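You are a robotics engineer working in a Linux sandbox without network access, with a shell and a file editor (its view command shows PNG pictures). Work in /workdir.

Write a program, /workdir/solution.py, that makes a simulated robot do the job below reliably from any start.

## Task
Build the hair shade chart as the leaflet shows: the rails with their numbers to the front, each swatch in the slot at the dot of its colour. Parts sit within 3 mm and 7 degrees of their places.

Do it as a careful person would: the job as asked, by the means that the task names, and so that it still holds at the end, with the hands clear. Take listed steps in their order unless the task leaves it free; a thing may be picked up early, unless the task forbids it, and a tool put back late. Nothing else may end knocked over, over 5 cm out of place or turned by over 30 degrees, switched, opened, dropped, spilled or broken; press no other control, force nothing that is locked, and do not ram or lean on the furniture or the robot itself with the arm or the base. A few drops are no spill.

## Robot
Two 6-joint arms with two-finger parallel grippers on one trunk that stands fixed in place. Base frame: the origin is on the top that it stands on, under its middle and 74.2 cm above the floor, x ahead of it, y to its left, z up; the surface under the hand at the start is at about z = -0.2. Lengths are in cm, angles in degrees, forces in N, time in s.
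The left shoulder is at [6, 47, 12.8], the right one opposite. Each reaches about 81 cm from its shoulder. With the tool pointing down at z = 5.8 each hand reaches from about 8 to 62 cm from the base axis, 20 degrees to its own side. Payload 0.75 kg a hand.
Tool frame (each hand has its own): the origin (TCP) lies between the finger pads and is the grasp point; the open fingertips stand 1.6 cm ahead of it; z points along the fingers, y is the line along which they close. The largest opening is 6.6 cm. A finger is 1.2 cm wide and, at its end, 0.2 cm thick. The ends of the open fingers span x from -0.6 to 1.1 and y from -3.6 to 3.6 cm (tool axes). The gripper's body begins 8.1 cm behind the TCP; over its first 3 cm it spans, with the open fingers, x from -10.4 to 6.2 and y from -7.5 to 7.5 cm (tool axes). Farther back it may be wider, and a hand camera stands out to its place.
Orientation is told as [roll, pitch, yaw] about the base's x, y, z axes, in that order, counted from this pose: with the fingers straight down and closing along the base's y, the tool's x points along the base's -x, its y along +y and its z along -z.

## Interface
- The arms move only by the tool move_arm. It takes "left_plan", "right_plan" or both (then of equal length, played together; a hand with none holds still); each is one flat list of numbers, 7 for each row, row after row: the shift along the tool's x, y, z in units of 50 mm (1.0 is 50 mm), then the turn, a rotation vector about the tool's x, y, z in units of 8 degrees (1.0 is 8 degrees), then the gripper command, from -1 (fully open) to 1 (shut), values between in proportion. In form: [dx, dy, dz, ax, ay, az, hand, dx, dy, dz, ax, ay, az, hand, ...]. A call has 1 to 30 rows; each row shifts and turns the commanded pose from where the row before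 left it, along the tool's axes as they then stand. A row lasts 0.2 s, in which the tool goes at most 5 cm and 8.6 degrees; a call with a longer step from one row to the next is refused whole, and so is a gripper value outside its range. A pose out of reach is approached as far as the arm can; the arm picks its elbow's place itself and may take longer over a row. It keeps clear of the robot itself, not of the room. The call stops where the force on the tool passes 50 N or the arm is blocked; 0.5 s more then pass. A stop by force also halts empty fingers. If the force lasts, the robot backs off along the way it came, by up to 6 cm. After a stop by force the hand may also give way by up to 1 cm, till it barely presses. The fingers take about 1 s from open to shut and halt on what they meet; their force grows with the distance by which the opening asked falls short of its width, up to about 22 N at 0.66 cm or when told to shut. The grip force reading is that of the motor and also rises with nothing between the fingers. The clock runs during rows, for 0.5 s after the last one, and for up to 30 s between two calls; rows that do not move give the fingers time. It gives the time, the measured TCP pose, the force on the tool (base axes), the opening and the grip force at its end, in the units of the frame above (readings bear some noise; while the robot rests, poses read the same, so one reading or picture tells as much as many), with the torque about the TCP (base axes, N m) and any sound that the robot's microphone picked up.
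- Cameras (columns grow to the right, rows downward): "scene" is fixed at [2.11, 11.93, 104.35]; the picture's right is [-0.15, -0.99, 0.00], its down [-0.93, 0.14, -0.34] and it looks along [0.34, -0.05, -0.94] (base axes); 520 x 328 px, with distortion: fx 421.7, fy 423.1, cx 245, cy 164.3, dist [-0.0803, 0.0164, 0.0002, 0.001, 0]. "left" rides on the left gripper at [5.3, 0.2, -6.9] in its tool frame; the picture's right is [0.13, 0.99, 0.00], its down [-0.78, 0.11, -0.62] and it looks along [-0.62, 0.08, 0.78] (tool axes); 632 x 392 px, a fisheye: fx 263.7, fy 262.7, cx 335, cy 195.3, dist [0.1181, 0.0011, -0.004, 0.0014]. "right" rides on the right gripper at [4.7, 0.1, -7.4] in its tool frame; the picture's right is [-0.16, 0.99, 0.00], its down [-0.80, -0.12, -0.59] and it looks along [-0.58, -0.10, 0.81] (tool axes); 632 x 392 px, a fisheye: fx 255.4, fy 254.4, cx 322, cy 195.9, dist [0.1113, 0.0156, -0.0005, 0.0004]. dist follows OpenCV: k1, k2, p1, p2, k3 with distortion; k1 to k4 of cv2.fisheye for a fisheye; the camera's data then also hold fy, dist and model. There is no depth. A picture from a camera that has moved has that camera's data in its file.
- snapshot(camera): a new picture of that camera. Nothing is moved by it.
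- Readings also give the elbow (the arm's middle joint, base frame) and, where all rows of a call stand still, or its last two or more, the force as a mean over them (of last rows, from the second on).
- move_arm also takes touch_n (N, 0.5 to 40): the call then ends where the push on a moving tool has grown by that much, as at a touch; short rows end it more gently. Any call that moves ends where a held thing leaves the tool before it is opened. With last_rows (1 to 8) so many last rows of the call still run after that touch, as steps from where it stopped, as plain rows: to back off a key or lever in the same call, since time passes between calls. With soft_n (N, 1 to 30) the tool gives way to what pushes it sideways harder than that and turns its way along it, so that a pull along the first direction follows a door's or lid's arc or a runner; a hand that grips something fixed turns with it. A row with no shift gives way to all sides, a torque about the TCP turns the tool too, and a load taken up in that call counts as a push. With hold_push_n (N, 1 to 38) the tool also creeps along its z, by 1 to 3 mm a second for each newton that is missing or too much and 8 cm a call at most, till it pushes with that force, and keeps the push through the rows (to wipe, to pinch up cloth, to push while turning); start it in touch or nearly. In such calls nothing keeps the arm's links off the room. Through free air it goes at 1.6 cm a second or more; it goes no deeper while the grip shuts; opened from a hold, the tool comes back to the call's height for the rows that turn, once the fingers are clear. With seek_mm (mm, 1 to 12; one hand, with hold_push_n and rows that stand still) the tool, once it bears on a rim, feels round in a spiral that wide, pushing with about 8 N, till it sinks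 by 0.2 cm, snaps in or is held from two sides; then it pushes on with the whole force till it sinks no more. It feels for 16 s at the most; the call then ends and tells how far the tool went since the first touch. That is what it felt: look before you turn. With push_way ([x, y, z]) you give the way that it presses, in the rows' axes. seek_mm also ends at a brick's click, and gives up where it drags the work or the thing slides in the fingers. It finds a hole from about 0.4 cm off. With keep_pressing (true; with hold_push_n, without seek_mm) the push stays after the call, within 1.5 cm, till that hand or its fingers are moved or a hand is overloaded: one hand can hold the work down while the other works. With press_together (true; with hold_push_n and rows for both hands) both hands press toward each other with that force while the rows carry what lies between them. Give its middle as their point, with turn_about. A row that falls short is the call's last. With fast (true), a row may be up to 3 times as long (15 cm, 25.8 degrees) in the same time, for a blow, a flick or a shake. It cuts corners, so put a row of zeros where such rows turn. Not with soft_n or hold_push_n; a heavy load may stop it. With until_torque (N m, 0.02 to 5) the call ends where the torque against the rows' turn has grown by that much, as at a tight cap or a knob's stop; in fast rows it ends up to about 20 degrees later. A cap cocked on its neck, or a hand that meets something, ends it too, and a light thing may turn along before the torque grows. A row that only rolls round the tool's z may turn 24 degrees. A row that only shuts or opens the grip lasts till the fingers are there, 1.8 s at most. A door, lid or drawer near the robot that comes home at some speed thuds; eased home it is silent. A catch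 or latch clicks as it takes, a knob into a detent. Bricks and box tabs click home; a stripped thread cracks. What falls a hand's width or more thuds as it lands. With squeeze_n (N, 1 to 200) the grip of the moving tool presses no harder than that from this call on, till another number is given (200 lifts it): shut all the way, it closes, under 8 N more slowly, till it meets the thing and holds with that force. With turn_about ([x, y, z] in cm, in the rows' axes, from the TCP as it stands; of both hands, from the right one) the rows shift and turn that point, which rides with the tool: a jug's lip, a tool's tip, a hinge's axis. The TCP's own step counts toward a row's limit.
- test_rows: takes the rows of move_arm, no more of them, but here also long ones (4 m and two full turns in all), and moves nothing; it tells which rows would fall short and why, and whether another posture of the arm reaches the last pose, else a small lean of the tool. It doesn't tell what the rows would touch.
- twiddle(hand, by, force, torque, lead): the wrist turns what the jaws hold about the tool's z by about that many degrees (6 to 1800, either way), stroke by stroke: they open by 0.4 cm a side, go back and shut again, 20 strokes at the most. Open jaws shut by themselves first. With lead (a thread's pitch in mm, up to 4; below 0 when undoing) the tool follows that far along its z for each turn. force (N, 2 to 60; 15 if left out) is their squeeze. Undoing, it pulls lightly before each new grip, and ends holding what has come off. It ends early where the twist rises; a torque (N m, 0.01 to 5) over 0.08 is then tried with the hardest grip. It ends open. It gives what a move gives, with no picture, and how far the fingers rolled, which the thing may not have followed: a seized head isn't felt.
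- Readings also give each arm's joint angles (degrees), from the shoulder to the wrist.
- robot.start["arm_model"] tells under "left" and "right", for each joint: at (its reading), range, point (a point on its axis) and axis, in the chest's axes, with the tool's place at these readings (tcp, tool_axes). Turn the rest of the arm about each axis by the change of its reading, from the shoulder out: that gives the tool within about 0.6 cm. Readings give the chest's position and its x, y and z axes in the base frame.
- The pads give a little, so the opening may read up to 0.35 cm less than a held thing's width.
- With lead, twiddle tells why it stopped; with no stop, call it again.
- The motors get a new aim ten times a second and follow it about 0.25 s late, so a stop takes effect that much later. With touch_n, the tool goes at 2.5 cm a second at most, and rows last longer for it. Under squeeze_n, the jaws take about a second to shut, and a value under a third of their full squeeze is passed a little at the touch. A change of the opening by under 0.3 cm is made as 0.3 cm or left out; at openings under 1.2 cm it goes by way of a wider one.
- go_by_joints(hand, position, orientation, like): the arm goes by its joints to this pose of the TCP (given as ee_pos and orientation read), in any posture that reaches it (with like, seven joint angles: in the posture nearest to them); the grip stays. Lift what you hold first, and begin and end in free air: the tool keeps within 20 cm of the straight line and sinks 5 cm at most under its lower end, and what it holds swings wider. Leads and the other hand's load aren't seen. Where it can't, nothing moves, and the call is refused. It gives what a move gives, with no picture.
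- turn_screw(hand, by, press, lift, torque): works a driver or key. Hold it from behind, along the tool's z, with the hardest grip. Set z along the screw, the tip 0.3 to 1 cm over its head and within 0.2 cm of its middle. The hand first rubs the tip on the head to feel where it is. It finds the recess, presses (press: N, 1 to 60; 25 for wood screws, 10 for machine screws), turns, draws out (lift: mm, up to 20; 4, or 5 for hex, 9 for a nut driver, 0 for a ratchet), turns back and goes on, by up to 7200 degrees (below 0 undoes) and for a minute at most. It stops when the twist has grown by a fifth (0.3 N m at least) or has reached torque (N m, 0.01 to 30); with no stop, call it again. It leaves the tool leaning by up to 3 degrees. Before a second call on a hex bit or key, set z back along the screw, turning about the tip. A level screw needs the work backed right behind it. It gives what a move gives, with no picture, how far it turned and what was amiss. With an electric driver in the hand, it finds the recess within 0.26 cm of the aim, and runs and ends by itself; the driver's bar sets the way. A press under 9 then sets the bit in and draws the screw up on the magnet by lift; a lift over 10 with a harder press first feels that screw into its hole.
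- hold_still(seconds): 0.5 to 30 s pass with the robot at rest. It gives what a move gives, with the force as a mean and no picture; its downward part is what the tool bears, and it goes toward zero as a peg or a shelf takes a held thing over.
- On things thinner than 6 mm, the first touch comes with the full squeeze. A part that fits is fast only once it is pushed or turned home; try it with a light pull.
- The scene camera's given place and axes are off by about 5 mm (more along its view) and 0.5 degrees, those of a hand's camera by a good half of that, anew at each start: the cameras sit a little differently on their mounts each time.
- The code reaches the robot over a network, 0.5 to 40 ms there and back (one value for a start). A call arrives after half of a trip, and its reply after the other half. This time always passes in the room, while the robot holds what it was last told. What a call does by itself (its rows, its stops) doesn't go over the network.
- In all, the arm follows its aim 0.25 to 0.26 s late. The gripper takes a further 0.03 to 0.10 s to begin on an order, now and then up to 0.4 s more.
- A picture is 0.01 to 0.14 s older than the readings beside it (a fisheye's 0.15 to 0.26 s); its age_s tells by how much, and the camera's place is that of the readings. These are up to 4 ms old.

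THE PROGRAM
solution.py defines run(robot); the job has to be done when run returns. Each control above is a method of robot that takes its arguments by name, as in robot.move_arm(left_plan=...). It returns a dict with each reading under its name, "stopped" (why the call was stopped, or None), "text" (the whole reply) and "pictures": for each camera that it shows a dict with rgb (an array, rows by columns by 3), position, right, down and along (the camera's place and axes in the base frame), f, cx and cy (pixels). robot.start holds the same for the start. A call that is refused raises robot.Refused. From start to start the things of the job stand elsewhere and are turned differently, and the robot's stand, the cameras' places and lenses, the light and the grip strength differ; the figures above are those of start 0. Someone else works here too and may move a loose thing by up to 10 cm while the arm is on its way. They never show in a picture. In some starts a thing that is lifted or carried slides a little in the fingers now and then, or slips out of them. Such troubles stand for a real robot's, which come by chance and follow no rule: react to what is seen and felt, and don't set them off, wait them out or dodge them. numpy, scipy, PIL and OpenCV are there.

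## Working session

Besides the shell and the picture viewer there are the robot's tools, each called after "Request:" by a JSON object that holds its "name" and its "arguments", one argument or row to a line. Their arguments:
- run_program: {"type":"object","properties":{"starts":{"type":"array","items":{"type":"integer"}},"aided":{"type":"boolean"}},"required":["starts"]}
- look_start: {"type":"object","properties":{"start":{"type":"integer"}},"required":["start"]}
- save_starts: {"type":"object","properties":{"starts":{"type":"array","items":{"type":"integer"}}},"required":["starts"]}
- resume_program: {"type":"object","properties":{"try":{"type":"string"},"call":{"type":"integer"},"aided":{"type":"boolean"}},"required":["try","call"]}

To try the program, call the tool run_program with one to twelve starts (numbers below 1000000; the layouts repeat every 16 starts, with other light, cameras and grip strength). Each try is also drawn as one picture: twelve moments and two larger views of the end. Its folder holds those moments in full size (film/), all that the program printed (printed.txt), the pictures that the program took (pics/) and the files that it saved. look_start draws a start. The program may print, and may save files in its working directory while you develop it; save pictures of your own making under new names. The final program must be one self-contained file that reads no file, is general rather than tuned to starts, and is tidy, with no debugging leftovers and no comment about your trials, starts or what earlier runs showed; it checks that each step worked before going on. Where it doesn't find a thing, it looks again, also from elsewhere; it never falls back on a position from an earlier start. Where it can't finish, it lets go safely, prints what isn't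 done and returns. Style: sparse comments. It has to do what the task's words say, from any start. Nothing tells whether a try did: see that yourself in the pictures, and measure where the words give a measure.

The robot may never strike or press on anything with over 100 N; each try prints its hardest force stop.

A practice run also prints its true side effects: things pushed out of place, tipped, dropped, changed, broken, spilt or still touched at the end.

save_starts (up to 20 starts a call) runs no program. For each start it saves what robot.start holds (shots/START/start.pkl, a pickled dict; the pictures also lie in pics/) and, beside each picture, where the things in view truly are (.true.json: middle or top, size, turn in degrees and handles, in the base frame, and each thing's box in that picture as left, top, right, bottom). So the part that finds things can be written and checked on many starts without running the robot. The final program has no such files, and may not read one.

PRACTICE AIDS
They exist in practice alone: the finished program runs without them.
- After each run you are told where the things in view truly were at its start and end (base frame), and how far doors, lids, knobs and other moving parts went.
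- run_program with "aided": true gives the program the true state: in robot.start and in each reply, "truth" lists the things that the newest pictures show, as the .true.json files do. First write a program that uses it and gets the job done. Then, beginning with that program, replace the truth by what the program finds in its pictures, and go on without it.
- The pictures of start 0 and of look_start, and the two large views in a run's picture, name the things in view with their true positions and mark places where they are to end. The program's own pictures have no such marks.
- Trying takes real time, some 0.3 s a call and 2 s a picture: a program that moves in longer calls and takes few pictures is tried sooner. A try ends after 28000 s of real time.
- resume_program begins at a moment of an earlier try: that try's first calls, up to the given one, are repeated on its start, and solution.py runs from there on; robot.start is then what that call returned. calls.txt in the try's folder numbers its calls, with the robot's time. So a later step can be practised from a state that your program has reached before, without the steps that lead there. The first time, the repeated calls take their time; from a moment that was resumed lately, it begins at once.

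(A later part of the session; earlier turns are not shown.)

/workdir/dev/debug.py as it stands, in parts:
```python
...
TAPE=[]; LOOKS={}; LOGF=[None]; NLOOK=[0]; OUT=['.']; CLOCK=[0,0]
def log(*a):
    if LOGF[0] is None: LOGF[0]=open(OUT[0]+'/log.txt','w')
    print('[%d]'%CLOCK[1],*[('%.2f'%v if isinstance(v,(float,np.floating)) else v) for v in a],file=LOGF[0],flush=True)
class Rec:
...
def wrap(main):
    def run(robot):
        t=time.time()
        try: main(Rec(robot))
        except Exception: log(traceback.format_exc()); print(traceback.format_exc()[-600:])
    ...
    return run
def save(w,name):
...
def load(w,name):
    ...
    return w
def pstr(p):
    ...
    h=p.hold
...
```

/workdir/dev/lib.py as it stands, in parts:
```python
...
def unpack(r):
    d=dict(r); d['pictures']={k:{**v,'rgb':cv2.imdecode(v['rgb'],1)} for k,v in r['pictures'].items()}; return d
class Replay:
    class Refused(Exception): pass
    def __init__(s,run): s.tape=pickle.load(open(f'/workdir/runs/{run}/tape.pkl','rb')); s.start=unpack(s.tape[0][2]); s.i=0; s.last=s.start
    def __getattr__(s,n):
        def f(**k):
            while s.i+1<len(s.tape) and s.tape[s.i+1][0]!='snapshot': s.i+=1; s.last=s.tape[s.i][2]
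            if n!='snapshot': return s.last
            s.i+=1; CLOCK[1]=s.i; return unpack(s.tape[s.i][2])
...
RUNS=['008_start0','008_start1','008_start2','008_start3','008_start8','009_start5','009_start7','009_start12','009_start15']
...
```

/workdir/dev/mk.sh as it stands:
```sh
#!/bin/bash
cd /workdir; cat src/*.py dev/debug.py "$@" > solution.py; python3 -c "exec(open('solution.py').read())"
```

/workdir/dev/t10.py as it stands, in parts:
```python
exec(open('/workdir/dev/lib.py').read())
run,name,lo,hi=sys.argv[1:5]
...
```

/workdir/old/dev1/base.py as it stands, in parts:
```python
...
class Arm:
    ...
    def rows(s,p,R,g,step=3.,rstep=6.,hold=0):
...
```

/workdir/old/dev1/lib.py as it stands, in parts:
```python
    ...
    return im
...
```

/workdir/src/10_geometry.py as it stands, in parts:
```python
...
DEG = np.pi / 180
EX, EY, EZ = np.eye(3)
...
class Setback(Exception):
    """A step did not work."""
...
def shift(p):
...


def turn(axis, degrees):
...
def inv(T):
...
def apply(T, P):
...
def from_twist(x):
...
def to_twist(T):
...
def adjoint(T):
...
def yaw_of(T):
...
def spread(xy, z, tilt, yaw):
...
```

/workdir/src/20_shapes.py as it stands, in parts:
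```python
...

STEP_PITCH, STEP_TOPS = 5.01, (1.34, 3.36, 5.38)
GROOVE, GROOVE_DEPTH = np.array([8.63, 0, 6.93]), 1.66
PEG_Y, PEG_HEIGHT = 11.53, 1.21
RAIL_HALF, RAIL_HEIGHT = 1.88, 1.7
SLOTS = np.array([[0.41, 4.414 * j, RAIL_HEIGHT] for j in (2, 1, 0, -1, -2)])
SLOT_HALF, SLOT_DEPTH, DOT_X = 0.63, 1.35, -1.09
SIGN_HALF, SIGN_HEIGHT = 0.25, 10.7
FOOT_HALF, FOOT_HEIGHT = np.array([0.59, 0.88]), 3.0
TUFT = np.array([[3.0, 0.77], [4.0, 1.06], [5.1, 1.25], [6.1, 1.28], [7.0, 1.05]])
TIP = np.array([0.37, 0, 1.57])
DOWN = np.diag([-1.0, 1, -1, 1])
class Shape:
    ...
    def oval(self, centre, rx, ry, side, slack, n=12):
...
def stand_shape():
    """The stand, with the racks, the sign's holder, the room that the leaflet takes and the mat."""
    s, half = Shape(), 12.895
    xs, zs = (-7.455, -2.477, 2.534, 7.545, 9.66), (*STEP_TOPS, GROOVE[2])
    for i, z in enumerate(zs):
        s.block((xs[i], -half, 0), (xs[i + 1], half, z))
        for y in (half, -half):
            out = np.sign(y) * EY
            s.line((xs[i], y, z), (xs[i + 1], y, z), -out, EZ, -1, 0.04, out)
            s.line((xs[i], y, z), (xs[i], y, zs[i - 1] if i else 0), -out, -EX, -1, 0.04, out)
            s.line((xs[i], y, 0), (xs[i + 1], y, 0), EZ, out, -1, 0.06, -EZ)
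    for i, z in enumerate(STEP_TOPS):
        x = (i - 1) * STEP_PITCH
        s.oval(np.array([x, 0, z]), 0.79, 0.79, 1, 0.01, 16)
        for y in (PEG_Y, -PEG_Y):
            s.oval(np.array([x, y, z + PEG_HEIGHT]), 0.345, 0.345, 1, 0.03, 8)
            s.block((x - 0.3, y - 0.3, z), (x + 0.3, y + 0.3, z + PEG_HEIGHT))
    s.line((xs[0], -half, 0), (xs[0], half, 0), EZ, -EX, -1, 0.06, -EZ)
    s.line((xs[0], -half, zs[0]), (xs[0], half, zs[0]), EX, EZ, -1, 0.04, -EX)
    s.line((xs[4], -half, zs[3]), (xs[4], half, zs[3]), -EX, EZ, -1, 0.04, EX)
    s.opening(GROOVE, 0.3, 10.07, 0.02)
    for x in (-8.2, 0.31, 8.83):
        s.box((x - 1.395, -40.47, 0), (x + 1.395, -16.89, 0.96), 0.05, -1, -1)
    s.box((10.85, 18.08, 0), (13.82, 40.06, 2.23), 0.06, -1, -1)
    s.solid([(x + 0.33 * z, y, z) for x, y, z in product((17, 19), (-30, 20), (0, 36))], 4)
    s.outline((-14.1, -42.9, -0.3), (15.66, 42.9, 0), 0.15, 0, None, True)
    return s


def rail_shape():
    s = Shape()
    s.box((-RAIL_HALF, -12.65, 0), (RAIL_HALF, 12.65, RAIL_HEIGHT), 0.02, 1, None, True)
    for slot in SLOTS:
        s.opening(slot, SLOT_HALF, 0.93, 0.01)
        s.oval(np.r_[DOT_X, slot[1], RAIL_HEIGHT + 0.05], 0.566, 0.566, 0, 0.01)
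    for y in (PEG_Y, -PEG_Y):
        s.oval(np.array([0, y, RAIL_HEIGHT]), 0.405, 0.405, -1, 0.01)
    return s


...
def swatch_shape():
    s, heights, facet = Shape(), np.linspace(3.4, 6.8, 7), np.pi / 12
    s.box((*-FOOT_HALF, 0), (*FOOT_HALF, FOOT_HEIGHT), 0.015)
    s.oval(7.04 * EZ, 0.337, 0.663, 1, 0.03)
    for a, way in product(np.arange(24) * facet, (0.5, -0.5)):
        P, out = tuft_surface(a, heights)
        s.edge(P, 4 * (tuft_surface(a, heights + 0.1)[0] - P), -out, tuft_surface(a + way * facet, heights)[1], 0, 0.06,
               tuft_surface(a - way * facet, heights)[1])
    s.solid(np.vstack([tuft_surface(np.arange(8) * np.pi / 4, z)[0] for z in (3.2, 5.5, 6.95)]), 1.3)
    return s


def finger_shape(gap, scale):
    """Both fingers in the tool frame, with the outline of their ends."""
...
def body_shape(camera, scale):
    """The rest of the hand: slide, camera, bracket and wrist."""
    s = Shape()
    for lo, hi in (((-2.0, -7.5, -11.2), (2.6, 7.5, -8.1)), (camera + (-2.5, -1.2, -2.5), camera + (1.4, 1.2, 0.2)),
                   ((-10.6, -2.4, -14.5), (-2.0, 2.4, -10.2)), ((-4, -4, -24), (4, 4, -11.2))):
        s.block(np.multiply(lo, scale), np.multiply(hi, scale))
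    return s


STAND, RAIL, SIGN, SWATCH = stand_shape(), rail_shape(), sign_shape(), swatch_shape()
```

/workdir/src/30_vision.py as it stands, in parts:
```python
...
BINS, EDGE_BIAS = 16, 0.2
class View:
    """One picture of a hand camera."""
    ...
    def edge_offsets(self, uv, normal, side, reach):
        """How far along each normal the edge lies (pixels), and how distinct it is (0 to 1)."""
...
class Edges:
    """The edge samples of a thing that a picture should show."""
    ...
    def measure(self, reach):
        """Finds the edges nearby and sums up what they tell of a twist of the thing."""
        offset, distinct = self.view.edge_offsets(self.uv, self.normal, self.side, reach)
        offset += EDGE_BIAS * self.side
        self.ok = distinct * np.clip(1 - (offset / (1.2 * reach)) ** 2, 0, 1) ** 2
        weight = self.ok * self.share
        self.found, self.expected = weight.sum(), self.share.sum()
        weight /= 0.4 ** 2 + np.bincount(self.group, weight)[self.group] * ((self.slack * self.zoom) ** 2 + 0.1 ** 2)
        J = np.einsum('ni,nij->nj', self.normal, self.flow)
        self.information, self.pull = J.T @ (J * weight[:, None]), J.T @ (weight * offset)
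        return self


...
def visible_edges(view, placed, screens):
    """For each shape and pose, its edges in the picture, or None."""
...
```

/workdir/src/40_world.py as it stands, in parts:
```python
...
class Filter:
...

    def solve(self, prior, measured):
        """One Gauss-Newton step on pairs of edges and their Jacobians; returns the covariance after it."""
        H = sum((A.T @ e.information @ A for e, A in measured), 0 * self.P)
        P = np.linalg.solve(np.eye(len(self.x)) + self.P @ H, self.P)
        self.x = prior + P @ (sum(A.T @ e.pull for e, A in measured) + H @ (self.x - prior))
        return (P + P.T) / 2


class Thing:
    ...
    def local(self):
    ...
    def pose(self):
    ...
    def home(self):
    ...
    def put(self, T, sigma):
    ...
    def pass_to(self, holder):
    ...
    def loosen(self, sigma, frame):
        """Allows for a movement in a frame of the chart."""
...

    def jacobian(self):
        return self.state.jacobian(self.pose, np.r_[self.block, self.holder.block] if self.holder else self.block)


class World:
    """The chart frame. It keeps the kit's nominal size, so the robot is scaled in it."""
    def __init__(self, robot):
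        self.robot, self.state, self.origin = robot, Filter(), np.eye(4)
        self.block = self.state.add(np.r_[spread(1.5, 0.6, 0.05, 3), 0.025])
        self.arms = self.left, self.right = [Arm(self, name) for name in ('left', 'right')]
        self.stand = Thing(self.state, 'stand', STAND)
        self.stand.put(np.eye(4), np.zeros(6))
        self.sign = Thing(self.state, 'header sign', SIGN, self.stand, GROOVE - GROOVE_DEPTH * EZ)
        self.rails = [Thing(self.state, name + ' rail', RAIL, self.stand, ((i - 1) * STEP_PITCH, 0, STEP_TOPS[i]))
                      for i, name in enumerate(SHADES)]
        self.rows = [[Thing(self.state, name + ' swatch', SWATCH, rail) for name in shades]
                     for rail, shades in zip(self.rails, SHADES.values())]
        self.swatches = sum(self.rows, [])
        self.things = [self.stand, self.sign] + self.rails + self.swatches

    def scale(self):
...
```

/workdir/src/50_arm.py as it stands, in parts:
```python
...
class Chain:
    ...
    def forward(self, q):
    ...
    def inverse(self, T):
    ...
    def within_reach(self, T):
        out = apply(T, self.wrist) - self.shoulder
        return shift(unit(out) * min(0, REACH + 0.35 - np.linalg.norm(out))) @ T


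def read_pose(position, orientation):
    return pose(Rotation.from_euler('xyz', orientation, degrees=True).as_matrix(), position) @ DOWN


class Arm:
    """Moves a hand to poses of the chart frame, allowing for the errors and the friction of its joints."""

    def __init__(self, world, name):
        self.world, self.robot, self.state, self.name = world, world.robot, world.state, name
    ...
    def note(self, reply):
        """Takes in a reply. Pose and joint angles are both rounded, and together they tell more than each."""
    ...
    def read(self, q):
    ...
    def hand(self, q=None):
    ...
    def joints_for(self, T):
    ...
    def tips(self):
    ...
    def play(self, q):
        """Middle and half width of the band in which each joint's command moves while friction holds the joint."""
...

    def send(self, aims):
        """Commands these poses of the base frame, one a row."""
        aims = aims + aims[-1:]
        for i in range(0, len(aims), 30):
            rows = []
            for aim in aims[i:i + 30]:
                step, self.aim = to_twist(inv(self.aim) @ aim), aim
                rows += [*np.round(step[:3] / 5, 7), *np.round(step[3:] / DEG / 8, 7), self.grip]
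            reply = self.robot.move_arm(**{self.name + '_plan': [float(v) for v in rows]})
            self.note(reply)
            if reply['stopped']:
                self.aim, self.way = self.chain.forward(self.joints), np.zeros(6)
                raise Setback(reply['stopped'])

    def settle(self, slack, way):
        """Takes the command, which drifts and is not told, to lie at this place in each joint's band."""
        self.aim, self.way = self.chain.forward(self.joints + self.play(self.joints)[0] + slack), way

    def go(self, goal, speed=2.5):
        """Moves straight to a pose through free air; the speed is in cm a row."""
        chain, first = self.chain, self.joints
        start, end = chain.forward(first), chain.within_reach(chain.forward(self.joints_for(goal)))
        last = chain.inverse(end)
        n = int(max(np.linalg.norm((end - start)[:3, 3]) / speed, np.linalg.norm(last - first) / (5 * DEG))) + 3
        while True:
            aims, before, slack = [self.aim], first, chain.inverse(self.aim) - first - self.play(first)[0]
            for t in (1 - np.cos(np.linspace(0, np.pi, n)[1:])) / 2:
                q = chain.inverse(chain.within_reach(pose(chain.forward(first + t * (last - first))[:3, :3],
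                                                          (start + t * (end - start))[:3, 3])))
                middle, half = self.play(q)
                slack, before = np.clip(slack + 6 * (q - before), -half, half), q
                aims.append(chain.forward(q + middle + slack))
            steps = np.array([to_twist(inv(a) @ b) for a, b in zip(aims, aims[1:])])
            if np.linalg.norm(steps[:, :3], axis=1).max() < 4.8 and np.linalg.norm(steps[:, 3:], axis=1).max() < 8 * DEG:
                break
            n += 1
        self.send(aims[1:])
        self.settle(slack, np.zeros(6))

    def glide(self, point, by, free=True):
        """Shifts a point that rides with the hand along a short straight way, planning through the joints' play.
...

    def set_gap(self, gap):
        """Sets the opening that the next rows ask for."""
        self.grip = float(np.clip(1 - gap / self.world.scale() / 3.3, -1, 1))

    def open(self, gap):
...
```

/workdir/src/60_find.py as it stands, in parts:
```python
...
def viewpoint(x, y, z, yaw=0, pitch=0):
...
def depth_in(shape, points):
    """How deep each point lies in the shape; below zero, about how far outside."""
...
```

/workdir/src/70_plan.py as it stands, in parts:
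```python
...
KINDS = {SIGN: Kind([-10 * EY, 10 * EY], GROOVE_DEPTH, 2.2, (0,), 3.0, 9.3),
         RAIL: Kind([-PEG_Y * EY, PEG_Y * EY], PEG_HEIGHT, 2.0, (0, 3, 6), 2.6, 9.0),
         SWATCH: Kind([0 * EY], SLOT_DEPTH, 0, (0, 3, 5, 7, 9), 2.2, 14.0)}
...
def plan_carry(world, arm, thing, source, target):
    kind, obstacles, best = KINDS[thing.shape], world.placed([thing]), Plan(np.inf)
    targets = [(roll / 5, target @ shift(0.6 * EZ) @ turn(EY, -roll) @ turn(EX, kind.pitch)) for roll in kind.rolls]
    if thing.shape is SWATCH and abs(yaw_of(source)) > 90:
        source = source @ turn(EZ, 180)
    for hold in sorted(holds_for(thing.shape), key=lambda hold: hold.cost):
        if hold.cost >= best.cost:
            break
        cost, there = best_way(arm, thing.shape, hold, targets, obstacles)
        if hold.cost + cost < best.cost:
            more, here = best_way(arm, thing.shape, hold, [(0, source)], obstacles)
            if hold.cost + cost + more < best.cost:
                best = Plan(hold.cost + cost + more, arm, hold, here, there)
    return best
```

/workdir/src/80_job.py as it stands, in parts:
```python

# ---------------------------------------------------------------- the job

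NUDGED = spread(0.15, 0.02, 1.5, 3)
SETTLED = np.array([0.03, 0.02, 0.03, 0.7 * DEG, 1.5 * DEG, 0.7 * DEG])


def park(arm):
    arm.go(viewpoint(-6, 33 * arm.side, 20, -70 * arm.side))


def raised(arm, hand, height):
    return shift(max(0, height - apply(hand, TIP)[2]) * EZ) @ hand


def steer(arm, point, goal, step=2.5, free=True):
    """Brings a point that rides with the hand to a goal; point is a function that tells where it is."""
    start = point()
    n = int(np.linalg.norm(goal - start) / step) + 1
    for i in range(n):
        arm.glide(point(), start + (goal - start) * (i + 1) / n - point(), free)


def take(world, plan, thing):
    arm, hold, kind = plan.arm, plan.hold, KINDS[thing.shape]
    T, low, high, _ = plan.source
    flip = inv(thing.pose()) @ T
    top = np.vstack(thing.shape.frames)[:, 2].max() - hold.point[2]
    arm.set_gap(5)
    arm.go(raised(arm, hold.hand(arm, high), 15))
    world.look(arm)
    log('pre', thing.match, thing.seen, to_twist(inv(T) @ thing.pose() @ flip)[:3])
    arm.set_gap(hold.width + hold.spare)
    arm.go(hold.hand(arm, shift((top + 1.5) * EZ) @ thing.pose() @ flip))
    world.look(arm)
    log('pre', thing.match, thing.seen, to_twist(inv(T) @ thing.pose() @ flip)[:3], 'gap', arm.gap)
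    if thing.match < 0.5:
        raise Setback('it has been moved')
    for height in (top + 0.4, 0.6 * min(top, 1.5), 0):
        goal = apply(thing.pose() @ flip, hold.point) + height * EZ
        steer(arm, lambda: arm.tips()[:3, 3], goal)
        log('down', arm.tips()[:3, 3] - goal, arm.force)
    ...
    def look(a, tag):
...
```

```bash
cd /workdir && export OMP_NUM_THREADS=1 && cat > dev/ba.py <<'EOF'
exec(open('/workdir/dev/lib.py').read())
import scipy.sparse as sp, scipy.sparse.linalg as sl
SRC=open('/workdir/src/20_shapes.py').read()
import re
# name -> (context with one number marked by {})
PAR=eval(open('/workdir/dev/ba_par.py').read())
def build(vals):
    s=SRC
    for (n,(ctx,v0)),v in zip(PAR.items(),vals):
        old=ctx.format(v0); assert old in SRC,(n,old)
    spans=sorted((SRC.index(ctx.format(v0))+ctx.index('{}'),len(str(v0)),v) for (ctx,v0),v in zip(PAR.values(),vals))
    for a,l,v in spans[::-1]: s=s[:a]+repr(float(v))+s[a+l:]
    g=dict(globals()); exec(s,g); return {k:g[k] for k in ('STAND','RAIL','SIGN','SWATCH')}
vals=np.array([v for c,v in PAR.values()],float); v0=vals.copy()
kind=lambda n:'STAND' if n=='stand' else 'SIGN' if 'sign' in n else 'RAIL' if 'rail' in n else 'SWATCH'
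V=[]; POS={}; PRI={}
for run in sys.argv[1:]:
    tape=pickle.load(open(f'/workdir/runs/{run}/tape.pkl','rb')); L=pickle.load(open(f'/workdir/runs/{run}/looks.pkl','rb'))
    epoch={}; last={}; lastcam=None
    for n,l in L.items():
        if n<8: continue
        keys={}
        for name,(T,h,m,s) in l['things'].items():
            moved=name in last and (bool(h)!=bool(last[name][1]) or (h and any(tape[i][0]!='snapshot' and h+'_plan' in tape[i][1] for i in range(last[name][2],n))))
            near=name!='stand' and not h and any(g<1.7 and depth_in(globals()[kind(name)],apply(inv(T),H[:3,3]))>-2.5 for H,g,_ in l['hands'].values())
            epoch[name]=epoch.get(name,0)+bool(moved or near); last[name]=(T,h,n)
            keys[name]=(run,name,epoch[name]); POS[keys[name]]=T
            PRI[keys[name]]=(name=='stand' and 2) or (not h and abs(T[2,3])<.1 and not near)
        if lastcam is not None and np.abs(l['camera']-lastcam).max()<1: continue
        lastcam=l['camera']
        V.append(dict(pic=tape[n][2],l=l,keys=keys,cam=(run,n))); POS[(run,n)]=l['camera']
print(len(V),'views')
for it,reach in enumerate((3,2.5,2,2)):
    S=build(vals); dS=[]
    for i in range(len(vals)):
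        v=vals.copy(); v[i]+=1e-5; S2=build(v); dS.append({k:(S2[k].rows[:,:3]-S[k].rows[:,:3])*1e5 for k in S})
    dS={k:np.stack([d[k] for d in dS],2) for k in S}
    for k in S: S[k].rows=np.c_[S[k].rows,np.arange(len(S[k].rows))]
    idx={k:len(vals)+6*i for i,k in enumerate(POS)}; N=len(vals)+6*len(POS); I=[];Jx=[];D=[]; g=np.zeros(N); stat={}
    def add(ix,H,b): I.append(np.repeat(ix,len(ix))); Jx.append(np.tile(ix,len(ix))); D.append(H.ravel()); g[ix]+=b
    _E=Edges.__init__
    def init(s,view,rows): _E(s,view,rows); s.ix=rows[:,-1].astype(int)
    Edges.__init__=init
    for v in V:
        l=v['l']; view=View(unpack(v['pic'])['pictures'][l['arm']]); view.camera=POS[v['cam']]
        view.screens=[(finger_shape(gp,l['scale']),H) for H,gp,m in l['hands'].values()]+[(body_shape(m[:3,3],l['scale']),H) for a,(H,gp,m) in l['hands'].items() if a!=l['arm']]
        names=list(v['keys']); E=visible_edges(view,[(S[kind(n)],POS[v['keys'][n]]) for n in names],[])
        for n,e in zip(names,E):
            if not e: continue
            e.measure(reach)
            if e.found<.4*e.expected: continue
            off,_=view.edge_offsets(e.uv,e.normal,e.side,reach); off+=EDGE_BIAS*e.side
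            w=e.ok*e.share; w/=0.4**2+np.bincount(e.group,w)[e.group]*((e.slack*e.zoom)**2+.01)
            J=np.einsum('ni,nij->nj',e.normal,e.flow); T=POS[v['keys'][n]]
            A=np.c_[np.einsum('nj,njk->nk',J[:,:3]@T[:3,:3],dS[kind(n)][e.ix]),J@adjoint(T),-J@adjoint(view.camera)]
            add(np.r_[:len(vals),idx[v['keys'][n]]+np.arange(6),idx[v['cam']]+np.arange(6)],A.T@(A*w[:,None]),A.T@(w*off))
            stat.setdefault((kind(n),bool(l['things'][n][1]==l['arm'])),[]).append((e.found,e.expected))
    Edges.__init__=_E
    add(np.arange(len(vals)),np.eye(len(vals))/.1**2,(v0-vals)/.1**2)
    for k,T in POS.items():
        p=PRI.get(k,0); s=np.full(6,1e-5) if p==2 else spread(.5,.01,.1,5) if p else spread(.5,.5,3,3)
        r=np.array([0,0,T[2,3],T[2,1],-T[2,0],0])*(p==1)
        add(idx[k]+np.arange(6),np.diag(s**-2.),-r/s**2)
    H=sp.coo_matrix((np.concatenate(D),(np.concatenate(I),np.concatenate(Jx)))).tocsc(); lu=sl.splu(H); x=lu.solve(g)
    vals+=x[:len(vals)]
    for k in POS: POS[k]=POS[k]@from_twist(x[idx[k]:idx[k]+6])
    print({k:round(np.sum(v,0)[0]/np.sum(v,0)[1],2).item() for k,v in stat.items()})
sd=np.sqrt(np.diag(lu.solve(np.eye(N,len(vals)))[:len(vals)]))
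print('; '.join('%s %.3f>%.3f(%.3f)'%(n,a,b,s) for n,a,b,s in zip(PAR,v0,vals,sd)))
fin={}
for k,T in POS.items():
    if len(k)==3: fin[k[:2]]=T
for k,T in fin.items():
    if T[2,3]>1: print(k,T[:3,3],T[:2,2]/DEG)
EOF
cat > dev/ba_par.py <<'EOF'
dict(pitch=('STEP_TOPS = {},',5.01),z0=('= 5.01, ({},',1.34),z1=('(1.34, {},',3.36),z2=('3.36, {})',5.38),gx=('np.array([{}, 0, 6.93',8.63),gz=('8.63, 0, {}]',6.93),
 pegh=('11.53, {}',1.21),rh=('RAIL_HEIGHT = {},',1.88),rz=('1.88, {}\n',1.7),sx=('[[{}, 4.414',0.41),sy=('{} * j',4.414),slx=('DOT_X = {},',0.63),dotx=('1.35, {}',-1.09),
 sly=('SLOT_HALF, {}, 0.01',0.93),dotz=('RAIL_HEIGHT + {}]',0.05),signh=('SIGN_HEIGHT = {},',0.25),signz=('0.25, {}',10.7),band=('-10, {}), (',7.47),band2=(' 10, {}), EZ',7.47),
 fx=('np.array([{}, 0.88',0.59),fy=('0.59, {}]',0.88),fz=('0.88]), {}',3.0),topz=('s.oval({} * EZ',7.04),topx=('EZ, {}, 0.663',0.337),topy=('0.337, {},',0.663),
 t0=('[[3.0, {}]',0.77),t1=('[4.0, {}]',1.06),t2=('[5.1, {}]',1.25),t3=('[6.1, {}]',1.28),t4=('[7.0, {}]',1.05),flat=('arrays({} * r',0.52),
 grx=('GROOVE, {}, 10.07',0.3),gry=('0.3, {}, 0.02',10.07),hx=('RAIL_HEIGHT]), {}, 0.405',0.405),hy=('0.405, {}, -1',0.405),px=('PEG_HEIGHT]), {}, 0.345',0.345),py=('0.345, {}, 1',0.345),
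 sl=('(-SIGN_HALF, {}, 0)',-10),sr=('(SIGN_HALF, {}, SIGN',10),rl=('-RAIL_HALF, {}, 0)',-12.65),rr=('(RAIL_HALF, {}, RAIL',12.65))
EOF
time python3 dev/ba.py 014_start1 014_start3 014_start5
```

```text
289 views
{('STAND', False): 0.81, ('RAIL', False): 0.93, ('SIGN', False): 0.84, ('SWATCH', False): 0.87, ('SIGN', True): 0.91, ('RAIL', True): 0.93, ('SWATCH', True): 0.77}
{('STAND', False): 0.79, ('RAIL', False): 0.92, ('SIGN', False): 0.85, ('SWATCH', False): 0.87, ('SIGN', True): 0.92, ('RAIL', True): 0.92, ('SWATCH', True): 0.76}
{('STAND', False): 0.75, ('RAIL', False): 0.91, ('SIGN', False): 0.83, ('SWATCH', False): 0.84, ('SIGN', True): 0.89, ('RAIL', True): 0.89, ('SWATCH', True): 0.73}
{('STAND', False): 0.75, ('RAIL', False): 0.91, ('SIGN', False): 0.83, ('SWATCH', False): 0.84, ('SIGN', True): 0.9, ('RAIL', True): 0.89, ('SWATCH', True): 0.73}
pitch 5.010>5.033(0.003); z0 1.340>1.319(0.006); z1 3.360>3.337(0.005); z2 5.380>5.346(0.004); gx 8.630>8.604(0.004); gz 6.930>6.856(0.004); pegh 1.210>1.236(0.005); rh 1.880>1.887(0.001); rz 1.700>1.704(0.007); sx 0.410>0.409(0.001); sy 4.414>4.408(0.001); slx 0.630>0.634(0.000); dotx -1.090>-1.091(0.001); sly 0.930>0.936(0.000); dotz 0.050>0.064(0.001); signh 0.250>0.239(0.002); signz 10.700>10.718(0.013); band 7.470>7.447(0.014); band2 7.470>7.511(0.015); fx 0.590>0.591(0.001); fy 0.880>0.874(0.001); fz 3.000>2.976(0.004); topz 7.040>7.033(0.003); topx 0.337>0.348(0.002); topy 0.663>0.678(0.003); t0 0.770>0.798(0.006); t1 1.060>1.060(0.004); t2 1.250>1.246(0.004); t3 1.280>1.280(0.004); t4 1.050>1.034(0.005); flat 0.520>0.533(0.002); grx 0.300>0.324(0.003); gry 10.070>10.101(0.007); hx 0.405>0.409(0.002); hy 0.405>0.418(0.003); px 0.345>0.327(0.005); py 0.345>0.380(0.006); sl -10.000>-9.978(0.064); sr 10.000>9.952(0.064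); rl -12.650>-12.659(0.003); rr 12.650>12.652(0.004)
('014_start1', 'header sign') [ 8.64  0.02  5.28] [ 0.11  0.17]
('014_start1', 'natural rail') [-4.96 -0.06  1.42] [-0.61 -0.04]
('014_start1', 'warm rail') [ 0.02 -0.02  3.42] [-0.44 -0.02]
('014_start1', 'cool rail') [ 5.00 -0.07  5.43] [-0.36 -0.01]
('014_start1', 'gold swatch') [-4.53 -0.01  1.90] [-0.26 -0.17]
('014_start1', 'white swatch') [-4.44 -8.87  1.89] [-0.90  0.37]
('014_start1', 'yellow swatch') [ 0.40 -0.09  3.93] [ 0.05 -0.17]
('014_start1', 'pink swatch') [ 0.41 -4.48  3.93] [-0.04 -0.70]
('014_start1', 'teal swatch') [ 5.40 -0.07  5.87] [ 0.12 -0.02]
('014_start1', 'green swatch') [ 5.39 -4.47  5.90] [-0.10 -0.16]
('014_start3', 'header sign') [ 8.53 -0.08  5.20] [ 3.27  0.06]
('014_start3', 'natural rail') [-5.06  0.01  1.40] [-0.52 -0.01]
('014_start3', 'warm rail') [-0.02 -0.05  3.41] [-0.37 -0.01]
('014_start3', 'cool rail') [ 5.01 -0.01  5.42] [-0.25 -0.05]
('014_start3', 'yellow swatch') [ 0.42  0.03  3.91] [-0.19  0.04]
('014_start3', 'pink swatch') [ 0.79 -4.11  6.05] [ 0.62  0.42]
('014_start3', 'teal swatch') [ 5.41  0.03  5.90] [-0.01 -0.19]
('014_start3', 'green swatch') [ 5.40 -4.38  5.93] [-0.21 -0.08]
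('014_start5', 'header sign') [ 8.57 -0.04  5.18] [ 3.17  0.19]
('014_start5', 'natural rail') [-5.00 -0.05  1.39] [-0.43 -0.00]
('014_start5', 'warm rail') [ 0.05 -0.04  3.40] [-0.41  0.00]
('014_start5', 'cool rail') [ 5.03 -0.01  5.42] [-0.27  0.01]
('014_start5', 'yellow swatch') [ 0.47 -0.09  5.86] [ 0.17 -0.97]
('014_start5', 'teal swatch') [ 5.46  0.05  5.90] [-0.03 -0.40]
('014_start5', 'green swatch') [ 5.44 -4.41  5.92] [-0.07 -0.11]
real	0m55.524s
user	0m54.068s
sys	0m1.370s
```

```bash
cd /workdir && export OMP_NUM_THREADS=1 && mkdir -p old/src_014 && cp src/*.py old/src_014/ && python3 - <<'EOF'
import re
def sub(f,*pairs):
    s=open(f).read()
    for a,b in pairs:
        assert a in s,(f,a); s=s.replace(a,b)
    open(f,'w').write(s)
sub('src/20_shapes.py',
 ('5.01, (1.34, 3.36, 5.38)','5.02, (1.32, 3.34, 5.35)'),('[8.63, 0, 6.93]','[8.6, 0, 6.86]'),('11.53, 1.21','11.53, 1.23'),('= 1.88, 1.7','= 1.887, 1.7'),
 ('4.414 * j','4.408 * j'),('0.63, 1.35, -1.09','0.634, 1.22, -1.09'),('SLOT_HALF, 0.93,','SLOT_HALF, 0.936,'),('RAIL_HEIGHT + 0.05','RAIL_HEIGHT + 0.06'),
 ('0.25, 10.7','0.24, 10.72'),('[0.59, 0.88]), 3.0','[0.59, 0.875]), 2.98'),('7.04 * EZ, 0.337, 0.663','7.03 * EZ, 0.348, 0.678'),('[3.0, 0.77]','[3.0, 0.8]'),('[7.0, 1.05]','[7.0, 1.03]'),
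 ('0.52','0.53'),('GROOVE, 0.3, 10.07','GROOVE, 0.32, 10.1'),('0.405, 0.405','0.41, 0.41'),('(2.6, 7.5, -8.1)','(2.6, 7.5, -7.3)'))
sub('src/40_world.py',('0, STEP_TOPS[i]))','0, STEP_TOPS[i] + 0.07))'),
 ('''    def solve(self''','''    def observe(self, A, miss, sigma):
        gain = self.P @ A.T @ np.linalg.inv(A @ self.P @ A.T + np.diag(np.square(sigma)))
        self.x += gain @ miss
        self.P -= gain @ A @ self.P

    def solve(self'''),
 ('''    def jacobian(self):
        return self.state''','''    def clamp(self, point):
        """Shut pads hold a point of the thing midway between them, and its faces square."""
        T, A = self.local(), self.state.jacobian(self.local, self.block)
        A = adjoint(shift(-apply(T, point))) @ A
        self.state.observe(A[[1, 5]], [-apply(T, point)[1], T[0, 0] / T[1, 0]], (0.04, 0.3 * DEG))

    def jacobian(self):
        return self.state'''))
s=open('src/50_arm.py').read()
a=s.index('    def send(self'); b=s.index('    def set_gap')
s=s[:a]+'''    def send(self, aims):
        """Commands these poses of the base frame, one a row where the steps allow it."""
        rows = []
        for aim in aims + aims[-1:]:
            step = to_twist(inv(self.aim) @ aim)
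            for left in range(int(max(np.linalg.norm(step[:3]) / 4.8, np.linalg.norm(step[3:]) / 8 / DEG)) + 1, 0, -1):
                step = to_twist(inv(self.aim) @ aim) / left
                self.aim = self.aim @ from_twist(step)
                rows += [*np.round(step[:3] / 5, 7), *np.round(step[3:] / DEG / 8, 7), self.grip]
        for i in range(0, len(rows), 210):
            reply = self.robot.move_arm(**{self.name + '_plan': [float(v) for v in rows[i:i + 210]]})
            self.note(reply)
            if reply['stopped']:
                self.settle(0, np.zeros(6))
                raise Setback(reply['stopped'])

    def settle(self, slack, way):
        """Takes the command, which drifts and is not told, to lie at this place in each joint's band."""
        self.aim, self.way = self.chain.forward(self.joints + self.play(self.joints)[0] + slack), way

    def go(self, *goals, speed=2.5, free=True, shake=0):
        """Moves straight from pose to pose. The speed is in cm a row; the wrist shakes by so many degrees meanwhile.

        In free air the outcome corrects the model of the friction.
        """
        chain, path, aims = self.chain, [self.joints], []
        for goal in goals:
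            path += chain.line(path[-1], self.joints_for(goal), speed)
        slack = chain.inverse(self.aim) - path[0] - self.play(path[0])[0]
        for i, (before, q) in enumerate(zip(path, path[1:])):
            middle, half = self.play(q)
            slack = np.clip(slack + 15 * (q - before), -half, half)
            swing = shake * DEG * np.sin(0.8 * i) * np.array([0, 0, 0, np.cos(0.13 * i), np.sin(0.13 * i), 0])
            aims.append(chain.forward(q + middle + slack + swing * (i < len(path) - 2)))
        self.send(aims)
        if free:
            way = np.trunc(slack / half) * ((self.joints - path[0]) * slack > 0.09 * DEG * half)
            if np.abs(q - path[0]).max() < 6 * DEG:
                self.friction *= 1 + 0.2 * (way * self.way < 0) * np.clip((q - self.joints) * way / half, -1, 1)
            self.settle(slack, np.where(way, way, self.way))

'''+s[b:]
s=s.replace('''np.linalg.norm(out))) @ T
''','''np.linalg.norm(out))) @ T

    def line(self, first, last, speed):
        """Joint angles, row by row, along a straight way that starts and ends gently."""
        start, end = self.forward(first), self.within_reach(self.forward(last))
        last = self.inverse(end)
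        n = int(max(np.linalg.norm((end - start)[:3, 3]), np.linalg.norm(last - first) / 2 / DEG) / speed) + 3
        return [self.inverse(self.within_reach(pose(self.forward(first + t * (last - first))[:3, :3],
                                                    (start + t * (end - start))[:3, 3])))
                for t in (1 - np.cos(np.linspace(0, np.pi, n)[1:])) / 2]
''')
open('src/50_arm.py','w').write(s)
sub('src/70_plan.py',('4.414','SLOTS[1, 1]'),('''    if thing.shape is SWATCH and abs(yaw_of(source)) > 90:
        source = source @ turn(EZ, 180)
''',''),('PEG_HEIGHT, 2.0,','PEG_HEIGHT - 0.1, 3.0,'))
open('src/80_job.py','w').write('''

# ---------------------------------------------------------------- the job

NUDGED = spread(0.15, 0.02, 1.5, 3)
SETTLED = np.array([0.03, 0.02, 0.03, 0.7 * DEG, 1.5 * DEG, 0.2 * DEG])


def park(arm):
    arm.go(viewpoint(-6, 33 * arm.side, 20, -70 * arm.side))


def raised(arm, hand, height):
    return shift(max(0, height - apply(hand, TIP)[2]) * EZ) @ hand


def take(world, plan, thing):
    arm, hold, kind = plan.arm, plan.hold, KINDS[thing.shape]
    T, low, high, _ = plan.source
    top = np.vstack(thing.shape.frames)[:, 2].max() - hold.point[2]
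    arm.set_gap(5)
    arm.go(raised(arm, hold.hand(arm, high), 15))
    world.look(arm)
    arm.set_gap(hold.width + hold.spare)
    arm.go(hold.hand(arm, shift((top + 1.5) * EZ) @ thing.pose()))
    world.look(arm)
    log('pre', thing.match, thing.seen, to_twist(inv(T) @ thing.pose())[:3], 'gap', arm.gap)
    if thing.match < 0.5:
        raise Setback('it has been moved')
    for height in (top + 0.4, 0.6 * min(top, 1.5), 0):
        arm.go(hold.hand(arm, shift(height * EZ) @ thing.pose()), speed=0.6)
        log('down', rel(arm, hold, shift(height * EZ) @ thing.pose()), arm.force)
    arm.open(0)
    thing.loosen(NUDGED, thing.pose())
    world.look(arm)
    thing.pass_to(arm)
    thing.clamp(hold.point)
    log('shut', arm.gap * world.scale(), thing.match, rel(arm, hold, thing.pose()))
    bring(thing, shift(kind.rise * EZ) @ thing.pose(), speed=0.5)
    thing.loosen(SETTLED, arm.tips())
    world.look(arm)
    log('lift', arm.gap * world.scale(), thing.match, rel(arm, hold, thing.pose()))
    bring(thing, high)


def rel(arm, hold, T):
    """The thing at its grip point against where the hold would have it."""
    x = to_twist(inv(arm.hand() @ inv(hold.hand(arm, np.eye(4))) @ shift(hold.point)) @ T @ shift(hold.point))
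    return np.r_[x[:3], x[3:] / DEG]


def bring(thing, *poses, **how):
    thing.holder.go(*[T @ inv(thing.local()) for T in poses], **how)


def miss(thing, lead):
    """Where a lead point is, counted from the mouth that it has to pass."""
    return apply(thing.pose(), lead) - apply(thing.home(), lead + KINDS[thing.shape].rim * EZ)


def over(thing, lead, offset, roll, pitch):
    return thing.home() @ shift(lead + KINDS[thing.shape].rim * EZ + offset) @ turn(EY, -roll) @ turn(EX, pitch) @ shift(-lead)
''')
EOF
cat > dev/x3.py <<'EOF'
def rep(tag,t,leads):
    a=t.holder; r=[x for x in TAPE if x[0]=='move_arm'][-1][2]
    log('  '+tag,*[miss(t,l) for l in leads],(to_twist(inv(t.home())@t.pose())[3:]/DEG).round(1).tolist(),a.force.tolist(),r[a.name+'_ft_torque'])
def see(w,p,t,tag='see'):
    t.loosen(SETTLED,p.arm.tips()); w.look(p.arm); log(tag,t.match,rel(p.arm,p.hold,t.pose()))
def seek(a):
    r=a.robot.move_arm(**{a.name+'_plan':[0,0,0,0,0,0,a.grip]*2},hold_push_n=6,seek_mm=7,push_way=[float(v) for v in -a.hand()[2,:3]])
    a.note(r); a.settle(a.play(a.joints)[1]*[0,1,1,0,0,0],np.zeros(6))
def main(robot):
    w=World(robot); survey(w); park(w.right); R=np.random.default_rng(int(abs(w.origin[0,3])*1000))
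    t=w.rails[0]; a=w.left; p=plan_carry(w,a,t,t.pose(),t.home()); log('=====',t.name,pstr(p)); take(w,p,t)
    T,low,high,_=p.target
    for Rm in (t.pose()[:3,:3],high[:3,:3]): bring(t,pose(Rm,(-2,27,9)))
    bring(t,high); see(w,p,t); bring(t,low)
    w.right.go(viewpoint(T[0,3]-9,-19,11,50,-20)); w.look(w.right)
    L=KINDS[RAIL].leads
    for k in range(9):
        b=np.r_[R.uniform(-.1,.1,2),0]*(k<5); sh=(.6,1.2)[k%2]; log('== rail',b,sh)
        bring(t,over(t,L[0],b+1.0*EZ,0,3),speed=.5); see(w,p,t); rep('hover',t,L)
        bring(t,over(t,L[0],b+.3*EZ,0,3),speed=.3); rep('hover',t,L)
        bring(t,over(t,L[0],b-.55*EZ,0,3),speed=.045,free=False,shake=sh); see(w,p,t); rep('first',t,L)
        bring(t,over(t,L[0],b-.7*EZ,0,0),speed=.06,free=False,shake=sh); see(w,p,t); rep('second',t,L)
        ok=max(miss(t,l)[2] for l in L)<-.3; log('OK' if ok else 'FAIL')
        if ok and k>=4: break
        bring(t,shift(2*EZ)@t.pose(),speed=.5); see(w,p,t)
    a.open(p.hold.width+p.hold.spare); t.pass_to(None); t.put(t.home(),spread(.05,.1,.5,.5))
    a.go(shift(3*EZ)@a.hand(),shift(14*EZ)@a.hand(),speed=1); w.look(a); a.set_gap(5); park(a); w.right.go(viewpoint(-8,-20,20,70))
    t=w.rows[0][3]; a=w.right; t.seat=SLOTS[3]-SLOT_DEPTH*EZ
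    p=plan_carry(w,a,t,t.pose(),t.home()); log('=====',t.name,pstr(p)); take(w,p,t)
    T,low,high,_=p.target; bring(t,high); see(w,p,t); bring(t,low); c=np.r_[-FOOT_HALF,0]
    save(w,'w%d.pkl'%CLOCK[1])
    for k in range(8):
        b=np.r_[R.uniform(-.15,.15,2),0]; log('== swatch',b)
        if k<5:
            bring(t,over(t,c,b+(.3,.35,.8),8,7),speed=.5); see(w,p,t); rep('hover',t,[c])
            bring(t,over(t,c,b+(.3,.35,-.3),8,7),speed=.3,free=False); rep('land',t,[c])
            bring(t,over(t,c,b+(.3,.35,-.3),8,7),over(t,c,b+(-.3,-.3,-.55),8,7),speed=.15,free=False); rep('drag',t,[c])
            bring(t,over(t,c,miss(t,c)*[1,1,0]+(-.1,-.1,-.6),3,2),over(t,c,miss(t,c)*[1,1,0]+(0,0,-1),0,0),speed=.6,free=False); rep('right',t,[c])
        else:
            bring(t,over(t,c,b+(0,0,.8),0,0),speed=.5); see(w,p,t)
            bring(t,over(t,c,b+(0,0,.1),0,0),speed=.3); rep('hover',t,[c])
            seek(a); rep('seek',t,[c])
        see(w,p,t); log('OK' if miss(t,c)[2]<-.5 else 'FAIL')
        bring(t,shift(2.5*EZ)@t.pose(),speed=.5)
    log(w.left.friction,w.right.friction)
run=wrap(main)
EOF
bash dev/mk.sh dev/x3.py && sed -i 's/4.414/4.408/' dev/t5.py && python3 dev/t5.py
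cat > dev/smoke.py <<'EOF'
# runs main() of a dev script against a fake robot that follows commands exactly; pictures tell nothing
exec(open('/workdir/dev/lib.py').read())
exec(open(sys.argv[1]).read())
run_=sys.argv[2] if len(sys.argv)>2 else RUNS[3]
class Fake:
    class Refused(Exception): pass
    def __init__(s): s.start=Replay(run_).start; s.w=None
    def move_arm(s,**k):
        r=dict(s.start); r['pictures']={}; r['text']=''; r['stopped']=None
        for a in s.w.arms:
            if a.name+'_plan' in k: assert len(k[a.name+'_plan'])<=210
            c=a.chain.inverse(a.aim); m,h=a.play(c); q=np.clip(a.joints,c-m-h,c-m+h); T=a.chain.forward(q)
            r[a.name+'_ee_pos']=T[:3,3]; r[a.name+'_orientation']=Rotation.from_matrix((T@DOWN)[:3,:3]).as_euler('xyz',degrees=True)
            r[a.name+'_joint angles']=np.insert((q-a.zero)/DEG*[-a.side,1,1,-a.side,1,-a.side],2,0)
            r[a.name+'_finger_gap']=max((1-a.grip)*3.3,getattr(a,'fake',0))
        return r
def survey(w): load(w,'/workdir/tmp/w_%s.pkl'%run_); F.w=w
def _l(s,arm):
    CLOCK[1]+=1
    for t in s.things: t.match,t.seen=1,50
World.look=_l
F=Fake(); os.chdir('/workdir/tmp/out'); main(Rec(F))
EOF
python3 dev/smoke.py dev/x3.py | cut -c1-150 | awk 'NR<22||NR>135' | head -40
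```

```text
008_start0 17 [ 0.10 -0.38 -0.04] [ 0.24  0.14  0.02] 012340123401234
008_start1 17 [ 0.04 -0.22  0.31] [ 0.21  0.13  0.02] 012340123401234
008_start2 16 [-0.20 -0.29 -0.18] [ 0.20  0.11  0.03] 012340123401234
008_start3 16 [-0.86 -0.24  0.30] [ 0.12  0.09  0.02] 012340123401234
008_start8 16 [ 0.05 -0.00 -0.11] [ 0.17  0.07  0.02] 012340123401234
009_start5 16 [ 0.18 -0.05  0.17] [ 0.20  0.18  0.03] 012340123401234
009_start7 16 [ 0.43 -0.12  0.35] [ 0.12  0.10  0.01] 012340123401234
009_start12 16 [ 0.17 -0.18 -0.02] [ 0.16  0.09  0.03] 012340123401234
009_start15 16 [ 0.26  0.05 -0.10] [ 0.10  0.10  0.02] 012340123401234
[1] REPLY move_arm None 
[1] ===== natural rail left c52.9 [-1.06  0.00  0.85] w1.7 sp0.6 lean 0 cam 1 room -0.60 1.41 roll 0 dy 0
[2] REPLY move_arm None 
[4] REPLY move_arm None 
[5] pre 1 50 [ 0.00  0.00  0.00] gap 2.13
[6] REPLY move_arm None 
[6] down [ 0.00  0.00 -0.00 -0.00 -0.00 -0.00] [ 0.60  0.40  0.50]
[7] REPLY move_arm None 
[7] down [ 0.00  0.00 -0.00 -0.00 -0.00 -0.00] [ 0.60  0.40  0.50]
[8] REPLY move_arm None 
[8] down [ 0.00 -0.00 -0.00 -0.00 -0.00 -0.00] [ 0.60  0.40  0.50]
[9] REPLY move_arm None 
[10] shut 0.00 1 [ 0.00  0.01 -0.00  0.02 -0.00  0.00]
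[11] REPLY move_arm None 
[12] lift 0.00 1 [ 0.00  0.01 -0.00  0.02 -0.00  0.00]
[13] REPLY move_arm None 
[14] REPLY move_arm None 
[15] REPLY move_arm None 
[16] REPLY move_arm None 
[17] REPLY move_arm None 
[18] see 1 [ 0.00  0.01 -0.00  0.02 -0.00  0.00]
[98]   drag [-0.18 -0.32 -0.53] [7.0, -8.0, 0.5] [0.1, 0.2, 0.2] [-0.01, 0.01, -0.02]
[99] REPLY move_arm None 
[99]   right [-0.22 -0.27 -1.00] [0.1, 0.1, -0.1] [0.1, 0.2, 0.2] [-0.01, 0.01, -0.02]
[100] see 1 [ 0.00 -0.01  0.00 -0.00 -0.01 -0.00]
[100] OK
[101] REPLY move_arm None 
[101] == swatch [ 0.03 -0.11  0.00]
[102] REPLY move_arm None 
[103] see 1 [ 0.00 -0.01  0.00 -0.00 -0.01 -0.00]
[103]   hover [ 0.33  0.24  0.82] [7.0, -8.0, 0.5] [0.1, 0.2, 0.2] [-0.01, 0.01, -0.02]
[104] REPLY move_arm None 
[104]   land [ 0.33  0.24 -0.30] [7.0, -8.0, 0.5] [0.1, 0.2, 0.2] [-0.01, 0.01, -0.02]
[105] REPLY move_arm None 
[105]   drag [-0.27 -0.41 -0.53] [7.0, -8.0, 0.5] [0.1, 0.2, 0.2] [-0.01, 0.01, -0.02]
[106] REPLY move_arm None 
[106]   right [-0.31 -0.37 -1.00] [0.1, 0.1, -0.1] [0.1, 0.2, 0.2] [-0.01, 0.01, -0.02]
[107] see 1 [ 0.00 -0.01  0.00 -0.00 -0.01 -0.00]
[107] OK
[108] REPLY move_arm None 
```

```bash
cd /workdir && export OMP_NUM_THREADS=1 && sed -i 's/t=w.rails\[0\]; a=w.left;/t=rail=min(w.rails,key=lambda t:t.pose()[0,3]); t.seat=w.rails[0].seat; a=w.left;/; s/a=w.right; t.seat=/a=w.right; t.parent=rail; t.seat=/' dev/x3.py && sed -i "s/r\['text'\]='';/r['text']='time_s';/" dev/smoke.py && python3 dev/smoke.py dev/x3.py | grep ===== && bash dev/mk.sh dev/x3.py
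```

```text
[1] ===== cool rail left c0.5 [-1.06  0.00  0.85] w1.7 sp0.6 lean 0 cam 1 room 3.11 1.41 roll 0 dy 0
[78] ===== beige swatch right c-0.9 [ 0.00  0.00  2.10] w1.2 sp1.0 lean 10 cam 1 room 0.94 1.10 roll 0 dy 0
```

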